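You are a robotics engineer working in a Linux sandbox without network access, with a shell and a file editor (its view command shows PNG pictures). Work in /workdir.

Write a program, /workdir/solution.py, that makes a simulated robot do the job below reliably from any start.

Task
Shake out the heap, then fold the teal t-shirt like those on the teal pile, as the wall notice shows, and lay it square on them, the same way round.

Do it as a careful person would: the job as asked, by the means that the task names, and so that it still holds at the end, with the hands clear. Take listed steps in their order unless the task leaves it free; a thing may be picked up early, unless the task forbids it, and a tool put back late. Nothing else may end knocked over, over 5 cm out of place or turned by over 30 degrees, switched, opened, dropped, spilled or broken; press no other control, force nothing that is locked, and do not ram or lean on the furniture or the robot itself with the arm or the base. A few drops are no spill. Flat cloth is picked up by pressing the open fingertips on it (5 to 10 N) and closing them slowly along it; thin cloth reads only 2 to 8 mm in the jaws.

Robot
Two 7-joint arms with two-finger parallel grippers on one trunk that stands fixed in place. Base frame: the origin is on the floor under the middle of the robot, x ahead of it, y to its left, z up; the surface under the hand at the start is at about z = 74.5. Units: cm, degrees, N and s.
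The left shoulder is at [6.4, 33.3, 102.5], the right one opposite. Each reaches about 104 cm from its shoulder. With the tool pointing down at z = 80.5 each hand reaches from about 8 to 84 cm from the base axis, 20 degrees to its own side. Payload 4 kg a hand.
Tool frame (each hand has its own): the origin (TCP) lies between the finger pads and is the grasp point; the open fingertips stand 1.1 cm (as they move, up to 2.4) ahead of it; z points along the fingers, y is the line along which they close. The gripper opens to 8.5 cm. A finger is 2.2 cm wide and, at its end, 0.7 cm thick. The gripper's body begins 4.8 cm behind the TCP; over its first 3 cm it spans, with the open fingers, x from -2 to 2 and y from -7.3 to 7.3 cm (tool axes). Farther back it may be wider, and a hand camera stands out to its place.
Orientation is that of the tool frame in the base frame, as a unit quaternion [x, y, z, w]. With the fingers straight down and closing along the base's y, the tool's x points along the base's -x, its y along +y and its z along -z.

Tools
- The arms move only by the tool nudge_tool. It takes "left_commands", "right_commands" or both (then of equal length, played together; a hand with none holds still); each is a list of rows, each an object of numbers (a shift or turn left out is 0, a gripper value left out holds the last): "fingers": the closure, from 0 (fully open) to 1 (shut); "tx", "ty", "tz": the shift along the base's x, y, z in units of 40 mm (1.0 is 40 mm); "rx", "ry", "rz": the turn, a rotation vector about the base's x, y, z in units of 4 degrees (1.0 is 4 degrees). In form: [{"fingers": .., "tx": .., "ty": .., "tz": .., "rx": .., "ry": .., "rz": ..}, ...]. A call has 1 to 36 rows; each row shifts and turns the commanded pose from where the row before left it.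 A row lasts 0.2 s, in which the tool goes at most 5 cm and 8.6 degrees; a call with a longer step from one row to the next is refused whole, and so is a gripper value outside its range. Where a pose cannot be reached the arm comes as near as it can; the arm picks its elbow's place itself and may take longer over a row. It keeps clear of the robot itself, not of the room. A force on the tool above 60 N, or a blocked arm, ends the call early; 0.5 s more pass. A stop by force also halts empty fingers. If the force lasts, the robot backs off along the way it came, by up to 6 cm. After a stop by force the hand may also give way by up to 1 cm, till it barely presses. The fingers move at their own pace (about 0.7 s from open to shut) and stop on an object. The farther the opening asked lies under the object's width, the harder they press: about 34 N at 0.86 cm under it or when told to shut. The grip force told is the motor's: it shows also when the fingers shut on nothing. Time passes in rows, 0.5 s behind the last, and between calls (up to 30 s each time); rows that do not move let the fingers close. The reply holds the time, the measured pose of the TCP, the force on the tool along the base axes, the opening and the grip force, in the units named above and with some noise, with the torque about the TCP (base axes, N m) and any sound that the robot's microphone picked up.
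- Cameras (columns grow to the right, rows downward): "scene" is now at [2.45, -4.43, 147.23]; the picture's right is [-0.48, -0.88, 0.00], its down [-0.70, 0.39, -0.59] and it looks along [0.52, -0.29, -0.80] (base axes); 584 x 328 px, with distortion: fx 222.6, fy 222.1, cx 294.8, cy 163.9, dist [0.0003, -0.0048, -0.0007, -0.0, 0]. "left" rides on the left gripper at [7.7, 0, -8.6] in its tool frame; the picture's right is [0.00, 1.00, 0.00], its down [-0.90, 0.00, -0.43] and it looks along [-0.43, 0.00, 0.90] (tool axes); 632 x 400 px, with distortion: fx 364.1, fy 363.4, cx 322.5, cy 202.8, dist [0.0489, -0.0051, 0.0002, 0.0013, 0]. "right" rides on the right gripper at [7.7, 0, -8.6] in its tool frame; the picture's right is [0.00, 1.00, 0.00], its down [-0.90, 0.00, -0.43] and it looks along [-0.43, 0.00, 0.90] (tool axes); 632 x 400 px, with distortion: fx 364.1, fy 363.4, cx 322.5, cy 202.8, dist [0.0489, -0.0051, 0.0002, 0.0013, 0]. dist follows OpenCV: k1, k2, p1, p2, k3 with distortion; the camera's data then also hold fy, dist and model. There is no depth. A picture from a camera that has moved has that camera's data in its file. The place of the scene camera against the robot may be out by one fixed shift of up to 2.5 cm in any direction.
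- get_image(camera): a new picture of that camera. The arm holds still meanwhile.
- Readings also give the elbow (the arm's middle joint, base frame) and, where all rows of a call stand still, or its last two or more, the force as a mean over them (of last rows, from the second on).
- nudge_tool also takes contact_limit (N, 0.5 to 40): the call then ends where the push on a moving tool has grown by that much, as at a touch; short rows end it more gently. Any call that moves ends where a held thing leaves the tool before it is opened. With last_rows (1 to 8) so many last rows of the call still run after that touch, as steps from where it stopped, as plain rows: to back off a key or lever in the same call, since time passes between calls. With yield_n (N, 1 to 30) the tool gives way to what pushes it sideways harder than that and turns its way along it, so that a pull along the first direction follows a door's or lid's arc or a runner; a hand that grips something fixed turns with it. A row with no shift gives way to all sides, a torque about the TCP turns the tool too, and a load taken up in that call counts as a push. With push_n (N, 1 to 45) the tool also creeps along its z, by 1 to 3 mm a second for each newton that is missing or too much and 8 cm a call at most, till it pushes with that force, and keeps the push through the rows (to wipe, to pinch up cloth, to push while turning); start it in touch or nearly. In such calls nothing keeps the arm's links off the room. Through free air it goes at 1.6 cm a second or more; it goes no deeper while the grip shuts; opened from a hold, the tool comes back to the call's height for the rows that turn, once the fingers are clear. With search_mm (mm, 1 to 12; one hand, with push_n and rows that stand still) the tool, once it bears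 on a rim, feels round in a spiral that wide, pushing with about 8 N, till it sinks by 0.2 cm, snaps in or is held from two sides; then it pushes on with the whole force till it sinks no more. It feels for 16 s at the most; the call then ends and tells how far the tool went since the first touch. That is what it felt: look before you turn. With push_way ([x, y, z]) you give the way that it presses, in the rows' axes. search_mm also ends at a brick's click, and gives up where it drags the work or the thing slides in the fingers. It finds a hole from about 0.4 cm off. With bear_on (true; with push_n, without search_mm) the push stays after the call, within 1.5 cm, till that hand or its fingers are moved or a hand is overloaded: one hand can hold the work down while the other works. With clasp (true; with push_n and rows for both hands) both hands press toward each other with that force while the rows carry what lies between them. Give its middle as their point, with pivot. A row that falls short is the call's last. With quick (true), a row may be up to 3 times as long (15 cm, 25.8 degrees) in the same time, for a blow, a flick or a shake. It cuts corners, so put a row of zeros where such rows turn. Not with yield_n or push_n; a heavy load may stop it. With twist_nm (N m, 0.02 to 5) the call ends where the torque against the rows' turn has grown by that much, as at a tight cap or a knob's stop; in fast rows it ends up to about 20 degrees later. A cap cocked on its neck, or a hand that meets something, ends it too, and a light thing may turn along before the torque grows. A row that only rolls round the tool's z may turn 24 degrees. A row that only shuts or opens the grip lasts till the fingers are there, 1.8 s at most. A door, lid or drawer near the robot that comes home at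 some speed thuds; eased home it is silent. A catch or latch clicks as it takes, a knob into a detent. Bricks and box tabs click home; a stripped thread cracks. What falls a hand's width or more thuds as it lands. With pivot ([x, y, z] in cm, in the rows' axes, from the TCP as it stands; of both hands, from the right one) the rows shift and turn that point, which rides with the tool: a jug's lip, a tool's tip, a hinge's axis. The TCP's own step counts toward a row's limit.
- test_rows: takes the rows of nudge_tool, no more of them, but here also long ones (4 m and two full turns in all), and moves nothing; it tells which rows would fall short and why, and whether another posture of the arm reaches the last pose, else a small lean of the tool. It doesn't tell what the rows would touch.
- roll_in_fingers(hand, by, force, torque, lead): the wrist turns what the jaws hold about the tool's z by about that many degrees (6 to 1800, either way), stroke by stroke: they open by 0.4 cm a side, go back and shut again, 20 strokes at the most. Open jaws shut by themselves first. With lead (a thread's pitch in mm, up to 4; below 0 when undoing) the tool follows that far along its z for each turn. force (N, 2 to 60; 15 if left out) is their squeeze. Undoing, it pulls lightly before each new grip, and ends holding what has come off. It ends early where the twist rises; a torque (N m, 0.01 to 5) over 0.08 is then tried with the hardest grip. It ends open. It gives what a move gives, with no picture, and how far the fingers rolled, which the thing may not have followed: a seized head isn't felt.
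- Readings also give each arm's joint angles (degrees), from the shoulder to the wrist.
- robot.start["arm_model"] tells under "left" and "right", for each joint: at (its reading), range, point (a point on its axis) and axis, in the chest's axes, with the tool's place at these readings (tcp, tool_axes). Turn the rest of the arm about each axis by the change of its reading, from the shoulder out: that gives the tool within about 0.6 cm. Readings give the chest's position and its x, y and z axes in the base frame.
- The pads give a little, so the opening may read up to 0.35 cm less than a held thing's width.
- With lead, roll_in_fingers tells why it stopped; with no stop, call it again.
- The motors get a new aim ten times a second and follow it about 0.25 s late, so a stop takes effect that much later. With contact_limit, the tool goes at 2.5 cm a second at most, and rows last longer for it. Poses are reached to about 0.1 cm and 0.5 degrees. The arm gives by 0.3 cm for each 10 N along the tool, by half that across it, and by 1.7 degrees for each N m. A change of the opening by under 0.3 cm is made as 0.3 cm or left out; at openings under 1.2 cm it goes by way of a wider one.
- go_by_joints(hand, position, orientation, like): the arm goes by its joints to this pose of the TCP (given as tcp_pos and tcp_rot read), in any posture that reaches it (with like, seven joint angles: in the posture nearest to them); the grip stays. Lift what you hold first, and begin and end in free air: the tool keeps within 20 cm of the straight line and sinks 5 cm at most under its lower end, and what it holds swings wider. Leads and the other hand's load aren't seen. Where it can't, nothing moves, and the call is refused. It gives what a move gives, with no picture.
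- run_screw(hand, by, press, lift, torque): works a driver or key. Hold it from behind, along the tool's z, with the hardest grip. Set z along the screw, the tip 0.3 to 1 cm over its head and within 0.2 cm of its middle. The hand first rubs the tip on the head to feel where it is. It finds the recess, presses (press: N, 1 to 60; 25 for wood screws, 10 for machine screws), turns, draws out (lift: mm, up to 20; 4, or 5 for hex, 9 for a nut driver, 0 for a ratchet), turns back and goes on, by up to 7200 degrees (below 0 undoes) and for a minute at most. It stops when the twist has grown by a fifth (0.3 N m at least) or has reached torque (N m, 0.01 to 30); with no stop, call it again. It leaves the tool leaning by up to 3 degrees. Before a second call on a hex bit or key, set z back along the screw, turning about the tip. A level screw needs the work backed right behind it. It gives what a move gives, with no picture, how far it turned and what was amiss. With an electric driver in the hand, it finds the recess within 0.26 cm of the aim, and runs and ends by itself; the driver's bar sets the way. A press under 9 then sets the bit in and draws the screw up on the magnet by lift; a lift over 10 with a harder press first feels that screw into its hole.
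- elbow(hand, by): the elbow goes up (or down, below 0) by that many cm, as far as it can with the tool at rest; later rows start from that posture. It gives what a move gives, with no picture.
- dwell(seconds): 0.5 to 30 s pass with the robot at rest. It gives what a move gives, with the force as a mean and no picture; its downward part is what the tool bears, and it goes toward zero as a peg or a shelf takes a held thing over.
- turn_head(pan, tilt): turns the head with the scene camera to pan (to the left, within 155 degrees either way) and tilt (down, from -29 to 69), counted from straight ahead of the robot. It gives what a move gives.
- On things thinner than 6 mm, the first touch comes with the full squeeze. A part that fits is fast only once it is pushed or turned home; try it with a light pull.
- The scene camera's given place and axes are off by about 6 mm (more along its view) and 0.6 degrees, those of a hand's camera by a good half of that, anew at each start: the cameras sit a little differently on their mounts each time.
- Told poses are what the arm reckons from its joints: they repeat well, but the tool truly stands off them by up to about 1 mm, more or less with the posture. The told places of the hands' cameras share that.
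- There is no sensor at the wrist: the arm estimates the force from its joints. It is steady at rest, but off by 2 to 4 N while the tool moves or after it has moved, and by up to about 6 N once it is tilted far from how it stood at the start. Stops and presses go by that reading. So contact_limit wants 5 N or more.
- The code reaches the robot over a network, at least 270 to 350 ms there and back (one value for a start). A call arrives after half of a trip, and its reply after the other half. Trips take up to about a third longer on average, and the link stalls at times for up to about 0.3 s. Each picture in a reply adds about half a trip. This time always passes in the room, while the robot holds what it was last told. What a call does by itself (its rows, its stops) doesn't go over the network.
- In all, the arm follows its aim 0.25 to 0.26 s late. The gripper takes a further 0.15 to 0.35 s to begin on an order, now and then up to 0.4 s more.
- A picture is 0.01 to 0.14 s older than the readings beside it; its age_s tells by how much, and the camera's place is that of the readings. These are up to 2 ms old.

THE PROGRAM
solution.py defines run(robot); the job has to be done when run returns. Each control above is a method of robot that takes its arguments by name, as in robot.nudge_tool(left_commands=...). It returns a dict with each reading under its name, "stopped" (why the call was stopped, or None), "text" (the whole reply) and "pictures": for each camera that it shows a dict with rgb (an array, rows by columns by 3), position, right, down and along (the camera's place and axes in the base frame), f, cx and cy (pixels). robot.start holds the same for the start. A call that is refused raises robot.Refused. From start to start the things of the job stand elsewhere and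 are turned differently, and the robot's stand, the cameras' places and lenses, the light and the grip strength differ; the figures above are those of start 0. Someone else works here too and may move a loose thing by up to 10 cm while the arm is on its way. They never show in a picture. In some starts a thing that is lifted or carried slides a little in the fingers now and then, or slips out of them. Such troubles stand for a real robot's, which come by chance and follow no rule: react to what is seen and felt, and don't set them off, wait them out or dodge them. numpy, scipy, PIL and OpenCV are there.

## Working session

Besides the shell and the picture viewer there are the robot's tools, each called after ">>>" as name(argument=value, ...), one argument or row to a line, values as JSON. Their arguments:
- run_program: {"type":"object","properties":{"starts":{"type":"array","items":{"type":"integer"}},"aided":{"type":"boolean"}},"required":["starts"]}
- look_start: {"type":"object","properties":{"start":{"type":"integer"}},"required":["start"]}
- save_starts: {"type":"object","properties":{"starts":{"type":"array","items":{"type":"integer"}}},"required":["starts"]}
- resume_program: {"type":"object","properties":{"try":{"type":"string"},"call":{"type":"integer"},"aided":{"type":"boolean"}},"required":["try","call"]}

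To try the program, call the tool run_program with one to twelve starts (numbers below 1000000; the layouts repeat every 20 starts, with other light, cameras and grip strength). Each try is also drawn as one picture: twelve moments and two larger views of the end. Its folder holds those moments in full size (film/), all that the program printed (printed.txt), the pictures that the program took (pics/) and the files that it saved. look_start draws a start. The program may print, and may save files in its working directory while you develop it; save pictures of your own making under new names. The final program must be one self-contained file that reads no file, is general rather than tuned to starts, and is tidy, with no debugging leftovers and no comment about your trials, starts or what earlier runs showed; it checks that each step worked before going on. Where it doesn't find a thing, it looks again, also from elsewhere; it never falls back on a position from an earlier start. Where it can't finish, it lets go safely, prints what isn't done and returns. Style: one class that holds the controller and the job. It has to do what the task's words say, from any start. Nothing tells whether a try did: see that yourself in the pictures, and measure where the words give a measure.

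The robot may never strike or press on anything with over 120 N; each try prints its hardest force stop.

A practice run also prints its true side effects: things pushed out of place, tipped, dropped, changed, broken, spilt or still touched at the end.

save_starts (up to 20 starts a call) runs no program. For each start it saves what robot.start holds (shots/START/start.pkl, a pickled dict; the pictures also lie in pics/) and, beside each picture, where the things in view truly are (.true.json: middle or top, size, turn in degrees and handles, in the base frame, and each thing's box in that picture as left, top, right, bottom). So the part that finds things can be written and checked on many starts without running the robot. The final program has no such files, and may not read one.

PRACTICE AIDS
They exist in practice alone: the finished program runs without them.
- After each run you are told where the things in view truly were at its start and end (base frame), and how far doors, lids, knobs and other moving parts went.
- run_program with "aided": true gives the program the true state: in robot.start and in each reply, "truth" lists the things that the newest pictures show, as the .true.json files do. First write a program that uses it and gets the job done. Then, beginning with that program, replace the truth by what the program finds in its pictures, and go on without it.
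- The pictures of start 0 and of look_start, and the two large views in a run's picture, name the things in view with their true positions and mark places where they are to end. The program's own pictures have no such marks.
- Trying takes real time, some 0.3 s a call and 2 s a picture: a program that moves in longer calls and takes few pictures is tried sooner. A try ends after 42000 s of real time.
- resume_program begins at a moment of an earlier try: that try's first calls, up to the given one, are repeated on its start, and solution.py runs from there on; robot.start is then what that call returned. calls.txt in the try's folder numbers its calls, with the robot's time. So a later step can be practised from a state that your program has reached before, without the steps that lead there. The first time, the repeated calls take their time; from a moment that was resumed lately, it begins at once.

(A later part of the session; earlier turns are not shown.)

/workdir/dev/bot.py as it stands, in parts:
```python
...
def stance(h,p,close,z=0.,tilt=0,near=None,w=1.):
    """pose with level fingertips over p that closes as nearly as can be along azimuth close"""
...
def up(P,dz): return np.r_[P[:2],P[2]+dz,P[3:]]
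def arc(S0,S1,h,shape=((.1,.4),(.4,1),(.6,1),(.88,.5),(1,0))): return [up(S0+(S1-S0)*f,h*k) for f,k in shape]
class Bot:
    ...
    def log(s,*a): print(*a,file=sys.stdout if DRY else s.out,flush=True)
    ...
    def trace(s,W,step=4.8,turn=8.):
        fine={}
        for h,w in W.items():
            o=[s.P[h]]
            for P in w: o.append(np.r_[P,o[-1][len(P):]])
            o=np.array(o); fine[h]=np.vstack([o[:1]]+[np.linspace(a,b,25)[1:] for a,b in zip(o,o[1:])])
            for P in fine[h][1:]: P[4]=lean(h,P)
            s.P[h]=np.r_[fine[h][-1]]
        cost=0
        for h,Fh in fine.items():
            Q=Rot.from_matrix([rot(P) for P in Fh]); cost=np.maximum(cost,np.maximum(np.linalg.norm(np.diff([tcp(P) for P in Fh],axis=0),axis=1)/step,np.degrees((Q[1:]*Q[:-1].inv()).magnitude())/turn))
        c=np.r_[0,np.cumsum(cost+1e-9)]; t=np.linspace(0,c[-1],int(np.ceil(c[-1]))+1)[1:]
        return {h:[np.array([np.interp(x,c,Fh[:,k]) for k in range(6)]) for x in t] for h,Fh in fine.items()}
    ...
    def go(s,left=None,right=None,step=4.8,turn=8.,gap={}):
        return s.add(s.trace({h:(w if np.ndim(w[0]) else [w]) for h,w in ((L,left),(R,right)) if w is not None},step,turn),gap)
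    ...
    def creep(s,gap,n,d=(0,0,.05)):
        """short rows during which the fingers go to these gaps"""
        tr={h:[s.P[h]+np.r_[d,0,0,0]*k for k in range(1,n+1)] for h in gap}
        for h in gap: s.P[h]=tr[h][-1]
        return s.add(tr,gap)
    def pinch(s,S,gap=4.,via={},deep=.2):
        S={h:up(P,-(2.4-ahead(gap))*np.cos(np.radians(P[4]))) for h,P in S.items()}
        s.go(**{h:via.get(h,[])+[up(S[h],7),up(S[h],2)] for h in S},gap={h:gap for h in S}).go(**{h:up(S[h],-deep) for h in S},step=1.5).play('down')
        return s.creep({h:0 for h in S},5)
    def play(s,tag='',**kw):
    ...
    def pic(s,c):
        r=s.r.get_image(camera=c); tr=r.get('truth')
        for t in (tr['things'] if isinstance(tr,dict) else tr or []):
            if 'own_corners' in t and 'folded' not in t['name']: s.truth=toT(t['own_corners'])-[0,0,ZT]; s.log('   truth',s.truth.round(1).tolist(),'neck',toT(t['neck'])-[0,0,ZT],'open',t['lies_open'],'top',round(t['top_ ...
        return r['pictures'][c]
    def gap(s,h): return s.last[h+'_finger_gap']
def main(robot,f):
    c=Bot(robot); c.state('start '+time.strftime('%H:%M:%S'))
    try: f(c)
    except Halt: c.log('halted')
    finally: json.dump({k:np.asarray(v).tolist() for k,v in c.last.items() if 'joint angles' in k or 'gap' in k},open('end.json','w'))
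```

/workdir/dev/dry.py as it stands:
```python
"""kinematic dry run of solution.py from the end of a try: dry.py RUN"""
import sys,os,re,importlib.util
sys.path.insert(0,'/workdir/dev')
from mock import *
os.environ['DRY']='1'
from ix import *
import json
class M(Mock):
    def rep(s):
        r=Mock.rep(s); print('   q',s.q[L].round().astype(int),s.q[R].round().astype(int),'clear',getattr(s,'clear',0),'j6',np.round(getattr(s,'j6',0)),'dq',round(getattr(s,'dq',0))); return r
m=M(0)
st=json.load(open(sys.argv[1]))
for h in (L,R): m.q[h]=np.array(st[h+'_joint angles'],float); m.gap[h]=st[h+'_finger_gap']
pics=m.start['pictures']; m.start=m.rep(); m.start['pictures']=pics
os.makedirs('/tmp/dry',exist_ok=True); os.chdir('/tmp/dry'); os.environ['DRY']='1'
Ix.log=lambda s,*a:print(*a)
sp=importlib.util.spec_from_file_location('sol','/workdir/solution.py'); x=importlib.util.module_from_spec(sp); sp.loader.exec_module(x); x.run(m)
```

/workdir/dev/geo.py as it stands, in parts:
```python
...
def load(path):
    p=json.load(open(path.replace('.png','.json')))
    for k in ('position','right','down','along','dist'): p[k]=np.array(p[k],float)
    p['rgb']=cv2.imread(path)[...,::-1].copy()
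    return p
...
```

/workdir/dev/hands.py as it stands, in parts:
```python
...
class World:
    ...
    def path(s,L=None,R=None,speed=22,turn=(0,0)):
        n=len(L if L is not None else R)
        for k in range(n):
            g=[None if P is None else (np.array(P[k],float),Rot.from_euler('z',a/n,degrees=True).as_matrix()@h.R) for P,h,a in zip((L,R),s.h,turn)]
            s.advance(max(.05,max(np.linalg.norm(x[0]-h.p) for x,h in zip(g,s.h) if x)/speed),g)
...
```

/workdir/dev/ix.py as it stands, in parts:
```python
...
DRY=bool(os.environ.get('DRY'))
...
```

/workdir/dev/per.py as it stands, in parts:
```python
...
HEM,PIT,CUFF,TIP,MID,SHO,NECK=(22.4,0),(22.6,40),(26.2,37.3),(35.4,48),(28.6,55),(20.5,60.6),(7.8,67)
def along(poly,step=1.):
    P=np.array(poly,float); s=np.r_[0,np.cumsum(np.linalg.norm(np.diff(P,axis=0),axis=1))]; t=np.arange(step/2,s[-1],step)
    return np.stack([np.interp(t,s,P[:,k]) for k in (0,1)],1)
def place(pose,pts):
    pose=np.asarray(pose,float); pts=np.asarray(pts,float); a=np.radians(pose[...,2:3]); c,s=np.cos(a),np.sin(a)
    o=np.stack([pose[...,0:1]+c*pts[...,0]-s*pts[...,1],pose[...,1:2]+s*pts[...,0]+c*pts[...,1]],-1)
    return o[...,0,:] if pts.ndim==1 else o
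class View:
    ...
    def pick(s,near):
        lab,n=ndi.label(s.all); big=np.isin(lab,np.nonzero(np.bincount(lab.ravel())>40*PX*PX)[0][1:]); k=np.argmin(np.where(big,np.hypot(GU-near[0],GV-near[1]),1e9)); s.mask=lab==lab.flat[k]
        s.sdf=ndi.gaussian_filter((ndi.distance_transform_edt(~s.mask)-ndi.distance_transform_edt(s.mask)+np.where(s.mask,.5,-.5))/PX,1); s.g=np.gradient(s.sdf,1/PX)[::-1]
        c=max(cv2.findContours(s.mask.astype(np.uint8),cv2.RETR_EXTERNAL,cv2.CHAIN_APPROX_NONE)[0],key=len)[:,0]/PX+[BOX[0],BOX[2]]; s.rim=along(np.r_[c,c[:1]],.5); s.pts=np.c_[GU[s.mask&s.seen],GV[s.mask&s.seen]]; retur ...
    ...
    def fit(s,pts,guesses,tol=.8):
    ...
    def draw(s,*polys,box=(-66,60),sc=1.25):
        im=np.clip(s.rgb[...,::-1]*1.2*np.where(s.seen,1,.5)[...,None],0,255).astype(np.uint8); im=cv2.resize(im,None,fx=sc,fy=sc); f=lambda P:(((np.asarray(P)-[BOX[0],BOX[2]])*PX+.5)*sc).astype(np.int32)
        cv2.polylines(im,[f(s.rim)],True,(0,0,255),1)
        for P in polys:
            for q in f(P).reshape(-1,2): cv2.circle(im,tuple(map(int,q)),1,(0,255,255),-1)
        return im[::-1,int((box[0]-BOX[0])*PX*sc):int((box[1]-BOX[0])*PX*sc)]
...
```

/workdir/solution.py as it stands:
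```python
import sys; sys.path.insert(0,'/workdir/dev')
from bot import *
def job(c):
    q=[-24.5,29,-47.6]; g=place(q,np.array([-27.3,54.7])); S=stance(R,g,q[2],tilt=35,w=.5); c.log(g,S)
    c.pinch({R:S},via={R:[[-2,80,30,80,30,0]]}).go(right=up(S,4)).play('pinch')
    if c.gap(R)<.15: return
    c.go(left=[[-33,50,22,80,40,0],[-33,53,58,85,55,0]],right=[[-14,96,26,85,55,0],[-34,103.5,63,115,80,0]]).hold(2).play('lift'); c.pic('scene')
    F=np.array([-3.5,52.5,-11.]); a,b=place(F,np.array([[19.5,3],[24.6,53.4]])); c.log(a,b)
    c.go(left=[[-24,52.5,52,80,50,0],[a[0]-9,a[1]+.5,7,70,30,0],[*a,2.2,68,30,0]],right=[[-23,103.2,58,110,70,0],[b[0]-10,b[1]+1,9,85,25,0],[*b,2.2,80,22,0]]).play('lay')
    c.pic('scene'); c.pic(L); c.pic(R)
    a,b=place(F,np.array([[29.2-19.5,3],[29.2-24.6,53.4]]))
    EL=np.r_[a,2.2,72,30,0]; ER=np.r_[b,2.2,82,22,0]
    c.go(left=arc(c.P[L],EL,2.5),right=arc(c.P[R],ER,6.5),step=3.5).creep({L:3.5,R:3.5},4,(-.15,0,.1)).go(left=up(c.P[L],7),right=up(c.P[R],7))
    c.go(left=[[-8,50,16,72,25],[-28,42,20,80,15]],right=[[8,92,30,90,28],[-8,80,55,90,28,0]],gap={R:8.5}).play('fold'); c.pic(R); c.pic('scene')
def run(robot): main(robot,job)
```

```bash
cd /workdir; cat runs/016_start0/log.txt | cut -c1-230; cat runs/016_start0/printed.txt | head; ls runs/016_start0 runs/016_start0/pics; tail -4 runs/016_start0/calls.txt
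```

```text
[75.7|0] start 12:37:30 L[-36.1  46.5   3.1] F[0 0 0] g0.55 q56,58,40,70,-42,55,26 R[ 0.3 75.1 53.3] F[-2  0  1] g8.52 q-28,16,-20,47,20,97,-30
[-2.5 86. ] [-2.  86.5  0.6 42.8 35.   0. ]
[79.2|87] down(13) L[-36.1  46.5   3.1] F[0 0 1] g0.55 q56,58,40,70,-42,55,26 R[-2.  86.5  0.7] F[-2 -2  8] g4.00 q-1,59,13,77,33,47,-109
[81.9|151] pinch(6) L[-36.1  46.5   3.1] F[0 1 1] g0.55 q56,58,40,70,-42,55,26 R[-2.1 86.4  4.2] F[-2 -1  2] g0.00 q-1,54,13,78,33,49,-106
runs/016_start0:
calls.txt
end.json
film
film.png
log.txt
printed.txt
solution.py
19 70.4 s nudge_tool
20 75.7 s nudge_tool
21 79.2 s nudge_tool
22 81.9 s nudge_toolls: cannot access 'runs/016_start0/pics': No such file or directory
```

```bash
cd /workdir && python3 - <<'E'
s=open('solution.py').read()
a=s.index("    q=[-24.5"); b=s.index("    c.go(left=[[-33,50")
s=s[:a]+"""    q=[-24.5,29,-47.6]
    for k in range(3):
        g=place(q,np.array([-26.6+.5*k,54.-.7*k])); S=stance(R,g,q[2]+15,tilt=(35,20,0)[k],w=.5); c.log(g,S)
        c.pinch({R:S},gap=4.5+k,via={R:[] if k else [[-2,80,30,80,30,0]]}); c.pic(R); c.go(right=up(S,3)).play('pinch'); c.pic(R)
        if c.gap(R)>.15: break
    else: return
"""+s[b:]
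s=s.replace("[24.6,53.4]","[24.2,52.9]").replace("29.2-24.6,53.4","29.2-24.2,52.9").replace("[-34,103.5,63","[-34,103,63").replace("[-23,103.2,58","[-23,102.7,58")
open('solution.py','w').write(s)
E
python3 dev/dry.py runs/015_start0/end.json | cut -c1-200 | grep " q \[\|!"
```

```text
   q [ 56  58  40  70 -42  55  26] [-28  16 -20  47  20  97 -30] clear 0 j6 0 dq 0
   q [ 56  58  40  70 -42  55  26] [  -5   54    5   90   54   36 -115] clear (35.1, 2.1, 1.6, 12) j6 [36. 87.] dq 12
   q [ 56  58  40  70 -42  55  26] [  -6   50    3   90   52   40 -111] clear (35.1, 2.1, 1.6, 0) j6 [36. 40.] dq 4
   q [ 55  24  39  50 -40  61  28] [ -9  46 -19  28  56  31 -40] clear (28.2, 2.9, 1.7, 14) j6 [31. 61.] dq 11
   q [ 91  69  34  50 -37  39   5] [-65  59 -24  68  34  36 -24] clear (12.2, 1.9, 0.2, 18) j6 [34. 59.] dq 7
   q [ 63  36  36  78 -30  60  32] [-16  29 -29  27  38 102 -35] clear (12.9, 1.9, 0.2, 0) j6 [ 33. 102.] dq 11
```

>>> resume_program(
  try="015_start0",
  call=20,
  aided=true,
)

```text
start 0: the program ran to its end; ended at 103 s after 13 calls; force stops 0; side effects: none; picture: runs/017_start0/film.png
truly, at the start (base frame, cm): teal t-shirt middle [60.8, -42.1, 78.9], its own corners (two of the hem, then the upper outer ends) [[53.6, -36.0, 74.9], [62.9, -41.5, 74.7], [46.3, -45.3, 75.7], [60.2, -33.0, 74.6]], the middle of its top edge [66.3, -52.1, 75.0], 12% lying open
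truly, at the end (base frame, cm): teal t-shirt middle [59.0, -59.1, 75.3], its own corners (two of the hem, then the upper outer ends) [[33.9, -40.7, 77.6], [46.6, -24.1, 74.7], [88.3, -53.2, 74.6], [60.6, -85.0, 75.5]], the middle of its top edge [75.8, -82.3, 74.7], 69% lying open
```

```bash
cd /workdir/dev; cat ../runs/017_start0/log.txt | cut -c1-230; q=1 python3 tv.py 017 | cut -c1-250
```

```text
[75.7|0] start 12:51:05 L[-36.1  46.5   3.1] F[0 0 0] g0.55 q56,58,40,70,-42,55,26 R[ 0.3 75.1 53.3] F[-2  0  1] g8.52 q-28,16,-20,47,20,97,-30
[-2.6 85.1] [-2.2 85.6  0.6 57.2 35.   0. ]
[79.2|76] down(13) L[-36.1  46.5   3.1] F[0 1 0] g0.55 q56,58,40,70,-42,55,26 R[-2.3 85.7  0.7] F[-3 -1  9] g4.56 q-5,54,4,90,54,37,-115
   truth [[-36.1, 45.9, 4.7], [-5.2, 72.4, 0.1], [34.2, 54.8, 1.5], [-9.4, 85.5, 0.1]] neck [23.8 73.3  0.2] open 0.52 top 6.4
[82.0|138] pinch(6) L[-36.1  46.5   3.1] F[1 0 0] g0.55 q56,58,40,70,-42,55,26 R[-2.1 85.4  3.1] F[-2 -1  0] g0.29 q-6,50,3,90,52,39,-111
   truth [[-36.1, 45.9, 4.7], [-5.4, 72.5, 0.1], [34.2, 54.8, 1.5], [-7.6, 85.6, 0.1]] neck [23.3 73.4  0.2] open 0.51 top 6.4
[87.7|274] lift(17) L[-33.1  53.   57.9] F[-2  2  1] g0.53 q55,24,40,50,-41,61,29 R[-34.2 103.   63. ] F[-4  1 -1] g0.29 q-8,46,-17,27,52,30,-38
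   truth [[-33.4, 51.6, 58.6], [-34.1, 50.1, 15.4], [-28.2, 100.8, 0.8], [-36.8, 104.6, 57.7]] neck [-35.  111.2  35.3] open 0.13 top 64.4
[16.2 51.7] [30.3 99.8]
[93.2|467] lay(19) L[16.3 51.7  2. ] F[0 2 1] g0.53 q91,69,34,50,-36,39,4 R[30.5 99.8  2.2] F[-1  0  0] g0.29 q-64,59,-23,69,34,36,-24
   truth [[15.8, 50.8, 3.4], [-15.9, 50.0, 0.2], [-24.8, 100.1, 0.1], [24.5, 100.8, 1.9]] neck [  5.2 111.2   0.2] open 0.78 top 4.7
   truth [[15.8, 50.8, 3.4], [-15.9, 50.0, 0.2], [-24.8, 100.1, 0.1], [24.5, 100.8, 1.9]] neck [  5.2 111.2   0.2] open 0.78 top 4.7
   truth [[15.8, 50.8, 3.5], [-15.9, 50.0, 0.2], [-24.8, 100.1, 0.1], [24.5, 100.8, 1.9]] neck [  5.2 111.2   0.2] open 0.78 top 4.7
[101.2|666] fold(25) L[-28.1  42.   20.2] F[ 1  0 -1] g3.52 q64,36,37,78,-30,60,32 R[-8.1 79.9 55. ] F[-2  1  2] g8.47 q-16,29,-26,26,36,103,-34
   truth [[4.8, 52.8, 3.1], [-15.9, 50.0, 0.2], [-24.8, 100.1, 0.1], [17.3, 103.0, 1.0]] neck [  4.6 111.8   0.2] open 0.69 top 4.6
   truth [[4.8, 52.8, 3.1], [-15.9, 50.0, 0.2], [-24.8, 100.1, 0.1], [17.3, 103.0, 1.0]] neck [  4.6 111.8   0.2] open 0.69 top 4.6
33 102.2 s get_image
['033_right', '036_right', '039_scene', '042_scene', '043_left', '044_right', '047_right', '048_scene']
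```

View /workdir/dev/o.png

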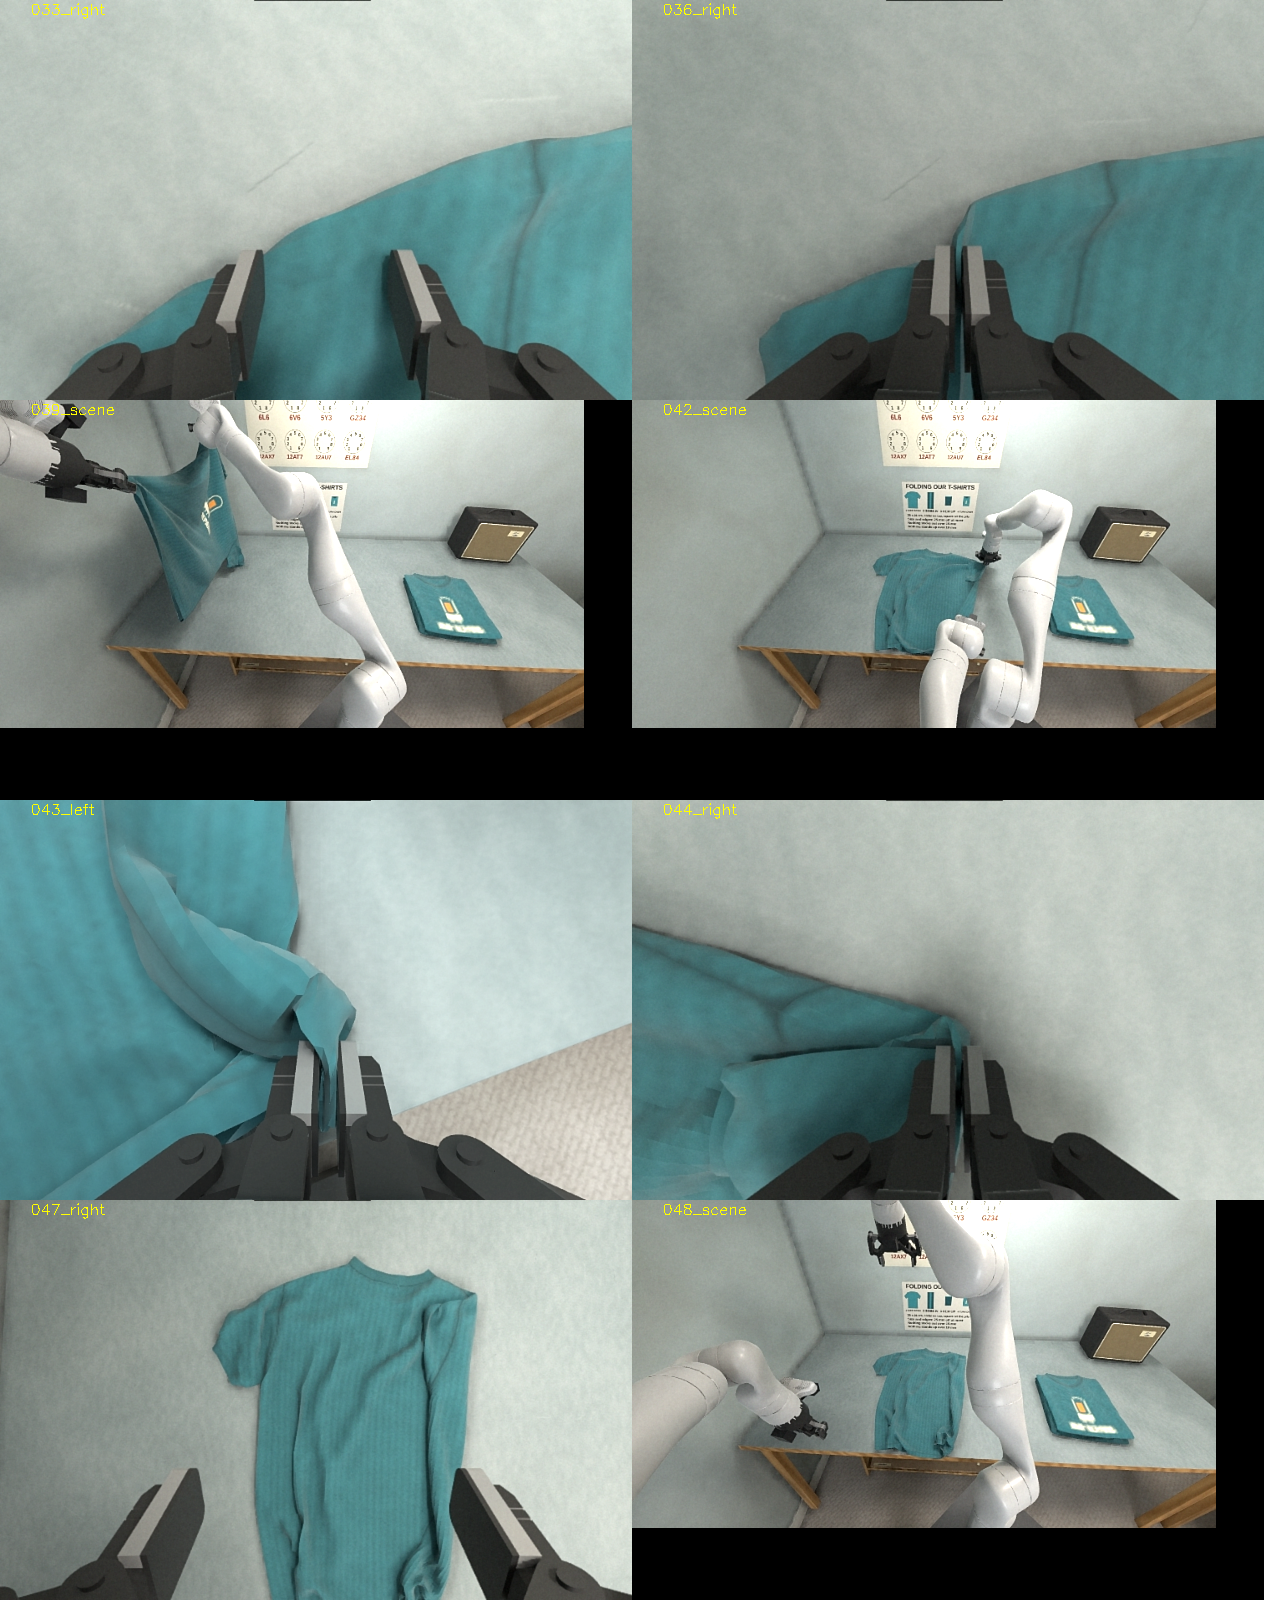

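```bash
cd /workdir/dev && q=1 box=-55,65,44,120 python3 tv.py 017 t47 t42 >/dev/null; python3 -c "
import cv2,numpy as np
a=cv2.imread('o.png'); b=cv2.imread('../runs/017_start0/pics/039_scene.png')[0:240,90:290]; c=cv2.imread('../runs/017_start0/pics/047_right.png')[40:400,190:500]
b=cv2.resize(b,(583,700),interpolation=cv2.INTER_CUBIC); c=cv2.resize(c,(681,700),interpolation=cv2.INTER_CUBIC); cv2.imwrite('o.png',np.vstack([a,np.clip(np.hstack([b,c])*1.4,0,255).astype(np.uint8)]))"
```

```text
(no output)
```

View /workdir/dev/o.png

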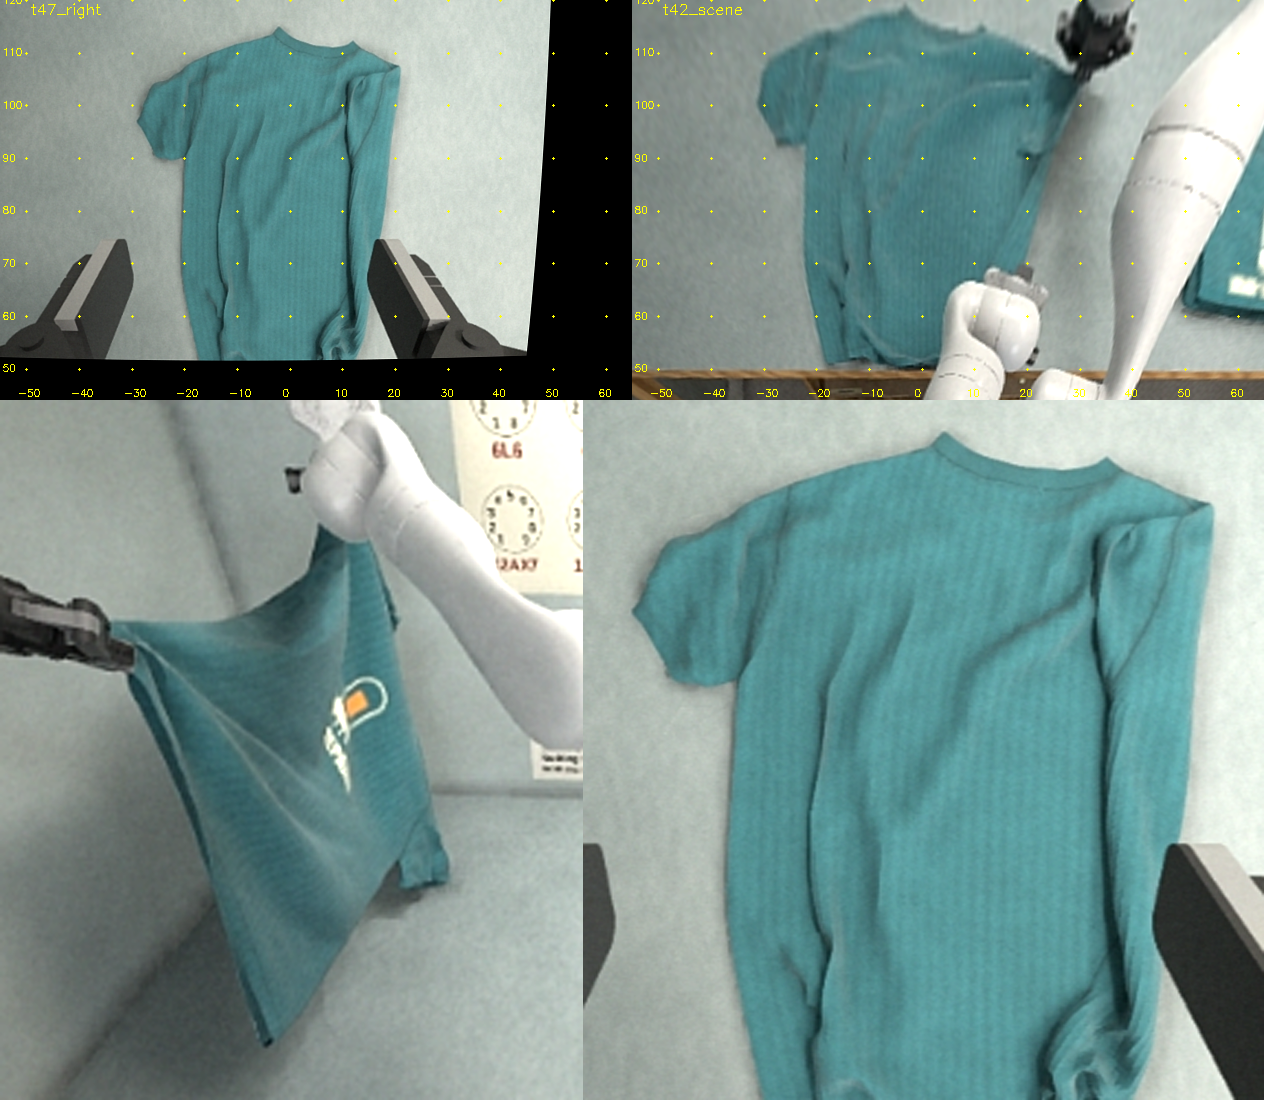

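```bash
cd /workdir
cat > solution.py <<'E'
import sys; sys.path.insert(0,'/workdir/dev')
from bot import *
def look(c,u,via=[]): return via+[[u,77.5,53,90,25,0]]
def job(c):
    a,b=np.array([-15.8,51.2]),np.array([-23.6,104.3]); D=np.linalg.norm(a-b)-.7
    S={L:stance(L,a,0,tilt=20),R:stance(R,b,10,tilt=40)}; c.log(S,D)
    c.pinch(S,4.5,via={R:[[-16,92,28,100,35,0]]}).go(left=up(S[L],3),right=up(S[R],3)).play('pinch'); c.pic(L); c.pic(R)
    if min(c.gap(L),c.gap(R))<.15: return
    def pair(l,ru,rz,az,tilt): return [ru,l[1]+np.sqrt(D*D-(ru-l[0])**2-(rz-l[2])**2),rz,az,tilt,0]
    Ls=[[-8,53,25,80,30,0],[5,54,52,72,50,0],[17,54,59,66,55,0]]; Rs=[pair(l,*x) for l,x in zip(Ls,((-12,30,100,45),(8,60,92,65),(36,66,85,70)))]
    c.go(left=Ls,right=Rs).play('lift'); c.pic('scene')
    F=np.array([-11,50.3,0]); xl,xr=20.5,26.5
    Ls=[[17,52.5,43,68,45,0],[-17,52.3,9,85,20,0],[-11-xl+.5,52.3,3.5,90,20,0]]; Rs=[pair(l,*x) for l,x in zip(Ls,((20,49,88,55),(-19,12,100,45),(-11-xr+1,4.5,115,55)))]
    c.go(left=Ls,right=Rs).play('lay'); c.pic('scene'); c.pic(L)
    EL=np.r_[-11-(29.8-xl),52.3,2.2,90,20,0]; ER=np.r_[-11-(29.8-xr),Rs[-1][1]-.3,2.2,98,42,0]
    c.go(left=arc(c.P[L],EL,2.5),right=arc(c.P[R],ER,5.5),step=3.5).creep({L:3.5,R:3.5},4,(.15,0,.1)).go(left=up(c.P[L],7),right=up(c.P[R],7))
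    c.go(left=[[-28,45,14,85,20],[-34,38,16,85,15]],right=look(c,-4,[[-10,92,28,95,32]]),gap={R:8.5}).play('fold'); p=c.pic(R)
    if not DRY:
        v=View(p).pick((-10,80)); T0=along([(12,0),HEM,PIT,CUFF,TIP,MID,SHO,NECK]); F,sc=v.fit(T0,[F+[du,0,da] for du in(-3,0,3) for da in(-4,0,4)]); c.log('fit',F,sc)
        cv2.imwrite('fit.png',v.draw(place(F,T0),sc=2))
        def corner(q,d):
            q=place(F,np.array(q)); d=place([0,0,F[2]],np.array(d)/np.hypot(*d)); r=v.rim[np.linalg.norm(v.rim-q,axis=1)<6]; return r[np.argmax(r@d)],d
        e,d=corner(HEM,(1,-1)); a=e-2.5*d; e,d=corner(TIP,(1,0)); b=e-3*d; c.log(a,b)
    else: a,b=place(F,np.array([[20.6,1.9],[32.6,48.3]]))
    a[1]=max(a[1],49.8); ex=place([0,0,F[2]],np.array([1.,0])); m=lambda q:q-ex*2*((q-F[:2])@ex-14.9)
    S={L:stance(L,a,F[2]),R:stance(R,b,F[2],tilt=20)}; c.log(S)
    c.pinch(S,4.5,via={L:[[-10,48,14,80,15,0]],R:[[10,88,28,88,25,0]]}).go(left=up(S[L],1),right=up(S[R],2)).play('pinch')
    if min(c.gap(L),c.gap(R))<.15: return
    EL=stance(L,m(a),F[2],z=2,near=S[L]); ER=stance(R,m(b),F[2],z=2.4,tilt=20); c.log(EL,ER)
    c.go(left=arc(c.P[L],EL,3),right=arc(c.P[R],ER,9.5),step=3.5).creep({L:3.5,R:3.5},4,(-.15,0,.1)).go(left=up(c.P[L],7),right=up(c.P[R],7))
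    c.go(left=[[-18,45,14,80,20,0],[-34,38,16,85,15,0]],right=look(c,-11,[[-11,90,28,95,30,0]]),gap={R:8.5}).play('fold'); c.pic(R); c.pic('scene')
def run(robot): main(robot,job)
E
python3 dev/dry.py runs/017_start0/end.json | cut -c1-200 | grep -v "^\[.*L\["; tail -4 runs/017_start0/calls.txt; cd dev; python3 - <<'E'
from per import *
v=View(load('/workdir/runs/017_start0/pics/047_right.png')).pick((0,80)); print((cv2.approxPolyDP((v.rim*100).astype(np.int32),40,True)[:,0]/100).round(1).tolist())
E
```

```text
   q [ 64  36  37  78 -30  60  32] [-16  29 -26  26  36 103 -34] clear 0 j6 0 dq 0
{'left': array([-15.8,  52. ,   0.4,  90.1,  20. ,   0. ]), 'right': array([-23.7, 104.9,   0.7,  99.5,  40. ,   0. ])} 52.96982392369104
30 94.9 s get_image
31 101.2 s nudge_tool
32 101.6 s get_image
33 102.2 s get_image
[[-16.9, 46.2], [-17.0, 51.6], [-20.2, 67.3], [-19.8, 89.9], [-20.4, 90.5], [-23.2, 90.0], [-25.4, 90.7], [-28.8, 96.8], [-27.5, 100.3], [-25.7, 103.6], [-21.4, 105.3], [-19.0, 107.7], [-13.6, 110.2], [-3.8, 113.0], [-2.0, 114.5], [1.0, 112.2], [4.5, 111.0], [8.9, 110.8], [12.0, 111.7], [13.4, 110.3], [20.5, 107.0], [17.2, 78.3], [17.2, 75.3], [19.2, 72.6], [18.0, 66.6], [19.6, 61.5], [14.1, 59.1], [13.5, 55.4], [12.0, 52.0], [11.7, 46.2], [8.0, 46.5], [7.6, 52.1], [7.4, 46.2]]Traceback (most recent call last):
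  File "/workdir/dev/dry.py", line 17, in <module>
    sp=importlib.util.spec_from_file_location('sol','/workdir/solution.py'); x=importlib.util.module_from_spec(sp); sp.loader.exec_module(x); x.run(m)
                                                                                                                                              ~~~~~^^^
  File "/workdir/solution.py", line 32, in run
    def run(robot): main(robot,job)
                    ~~~~^^^^^^^^^^^
  File "/workdir/dev/bot.py", line 112, in main
    try: f(c)
         ~^^^
  File "/workdir/solution.py", line 7, in job
    c.pinch(S,4.5,via={R:[[-16,92,28,100,35,0]]}).go(left=up(S[L],3),right=up(S[R],3)).play('pinch'); c.pic(L); c.pic(R)
    ~~~~~~~^^^^^^^^^^^^^^^^^^^^^^^^^^^^^^^^^^^^^^
  File "/workdir/dev/bot.py", line 78, in pinch
    s.go(**{h:via.get(h,[])+[up(S[h],7),up(S[h],2)] for h in S},gap={h:gap for h in S}).go(**{h:up(S[h],-deep) for h in S},step=1.5).play('down')
    ~~~~^^^^^^^^^^^^^^^^^^^^^^^^^^^^^^^^^^^^^^^^^^^^^^^^^^^^^^^^^^^^^^^^^^^^^^^^^^^^^^^
  File "/workdir/dev/bot.py", line 69, in go
    return s.add(s.trace({h:(w if np.ndim(w[0]) else [w]) for h,w in ((L,left),(R,right)) if w is not None},step,turn),gap)
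                 ~~~~~~~^^^^^^^^^^^^^^^^^^^^^^^^^^^^^^^^^^^^^^^^^^^^^^^^^^^^^^^^^^^^^^^^^^^^^^^^^^^^^^^^^^^^^^^^^^^^^^
  File "/workdir/dev/bot.py", line 60, in trace
    Q=Rot.from_matrix([rot(P) for P in Fh]); cost=np.maximum(cost,np.maximum(np.linalg.norm(np.diff([tcp(P) for P in Fh],axis=0),axis=1)/step,np.degrees((Q[1:]*Q[:-1].inv()).magnitude())/turn))
                                                  ~~~~~~~~~~^^^^^^^^^^^^^^^^^^^^^^^^^^^^^^^^^^^^^^^^^^^^^^^^^^^^^^^^^^^^^^^^^^^^^^^^^^^^^^^^^^^^^^^^^^^^^^^^^^^^^^^^^^^^^^^^^^^^^^^^^^^^^^^^^^^^^
ValueError: operands could not be broadcast together with shapes (48,) (72,) 
```

```bash
cd /workdir && python3 - <<'E'
s=open('dev/bot.py').read()
s=s.replace("""o=np.array(o); fine[h]=np.vstack([o[:1]]+[np.linspace(a,b,25)[1:] for a,b in zip(o,o[1:])])""",
"""o=[o[0]]*(n+1-len(o))+o; fine[h]=np.vstack([o[:1]]+[np.linspace(a,b,17)[1:] for a,b in zip(o,o[1:])])""").replace("        fine={}\n","        fine={}; n=max(map(len,W.values()))\n")
open('dev/bot.py','w').write(s)
s=open('solution.py').read()
s=s.replace("[-23.6,104.3]","[-21.3,103.4]").replace("xl,xr=20.5,26.5","xl,xr=20.5,25.")
open('solution.py','w').write(s)
E
python3 dev/dry.py runs/017_start0/end.json | cut -c1-200 
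```

```text
   q [ 64  36  37  78 -30  60  32] [-16  29 -26  26  36 103 -34] clear 0 j6 0 dq 0
[0.0|0] start 13:05:31 L[-28.1  42.   20.1] F[0 0 0] g3.52 q64,36,37,78,-30,60,32 R[-8.1 79.9 55. ] F[0 0 0] g8.47 q-16,29,-26,26,36,103,-34
{'left': array([-15.8,  52. ,   0.4,  90.1,  20. ,   0. ]), 'right': array([-21.4, 104. ,   0.7, 100.4,  40. ,   0. ])} 51.78895121832784
   q [ 72  61  34  70 -40  39  14] [-16  71 -12  51  54  29 -60] clear (25.5, 1.9, 0.6, 12) j6 [29. 92.] dq 13
[3.9|0] down(15) L[-15.8  52.   -0.1] F[0 0 0] g4.50 q72,61,34,70,-40,39,14 R[-21.4 104.    0.3] F[0 0 0] g4.50 q-16,71,-12,51,54,29,-60
   q [ 73  59  35  69 -39  43  13] [-17  68 -14  51  53  32 -57] clear (25.6, 1.9, 0.6, 0) j6 [29. 43.] dq 3
[6.0|0] pinch(6) L[-15.8  52.    3.4] F[0 0 0] g0.40 q73,59,35,69,-39,43,13 R[-21.4 104.    3.7] F[0 0 0] g0.40 q-17,68,-14,51,53,32,-57
   q [ 92  41  44  30 -30  49   0] [-84  26 -45  48  19  41   0] clear (17.7, 2.9, 0.8, 19) j6 [33. 66.] dq 7
[11.9|1] lift(20) L[17. 54. 59.] F[0 0 0] g0.40 q92,41,44,30,-30,49,0 R[ 36.  101.7  66. ] F[0 0 0] g0.40 q-84,26,-45,48,19,41,0
   q [ 57  57  31  71 -41  42  30] [ -4  73   5  49  64  10 -76] clear (11.2, 2.7, 0.6, 4) j6 [10. 62.] dq 8
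[17.3|1] lay(20) L[-31.   52.3   3.5] F[0 0 0] g0.40 q57,57,31,71,-41,42,30 R[-35.  103.9   4.5] F[0 0 0] g0.40 q-4,73,5,49,64,10,-76
   q [ 59  34  36  90 -32  51  38] [-25  24 -30  36  30 102 -34] clear (29.6, 1.9, 0.7, 10) j6 [ 14. 102.] dq 10
[24.0|1] fold(24) L[-34.  38.  16.] F[0 0 0] g3.50 q59,34,36,90,-32,51,38 R[-4.  77.5 53. ] F[0 0 0] g8.50 q-25,24,-30,36,30,102,-34
{'left': array([ 9.6, 53. ,  0.4, 90.1, 19. ,  0. ]), 'right': array([21.6, 99.4,  0.4, 90.4, 20. ,  0. ])}
   q [ 85  77  42  30 -34  62 -23] [-58  60 -22  69  31  36 -17] clear (13.1, 1.9, 0.2, 12) j6 [36. 92.] dq 12
[28.4|1] down(15) L[ 9.6 53.  -0.1] F[0 0 0] g4.50 q85,77,42,30,-34,62,-23 R[21.6 99.4 -0.1] F[0 0 0] g4.50 q-58,60,-22,69,31,36,-17
   q [ 85  76  42  30 -33  63 -23] [-59  58 -23  69  30  38 -17] clear (13.2, 1.9, 0.2, 5) j6 [36. 63.] dq 2
[30.5|1] pinch(6) L[ 9.6 53.   1.4] F[0 0 0] g0.40 q85,76,42,30,-33,63,-23 R[21.6 99.4  2.4] F[0 0 0] g0.40 q-59,58,-23,69,30,38,-17
[-1.8 52.7  2.2 89.7  9.   0. ] [-13.8  99.4   2.8  89.3  20.    0. ]
   q [ 59  34  37  90 -32  51  38] [-10  29 -20  28  31 103 -38] clear (12.3, 1.9, 0.6, 11) j6 [ 41. 103.] dq 17
[37.2|2] fold(29) L[-34.  38.  16.] F[0 0 0] g3.50 q59,34,37,90,-32,51,38 R[-11.   77.5  53. ] F[0 0 0] g8.50 q-10,29,-20,28,31,103,-38
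```

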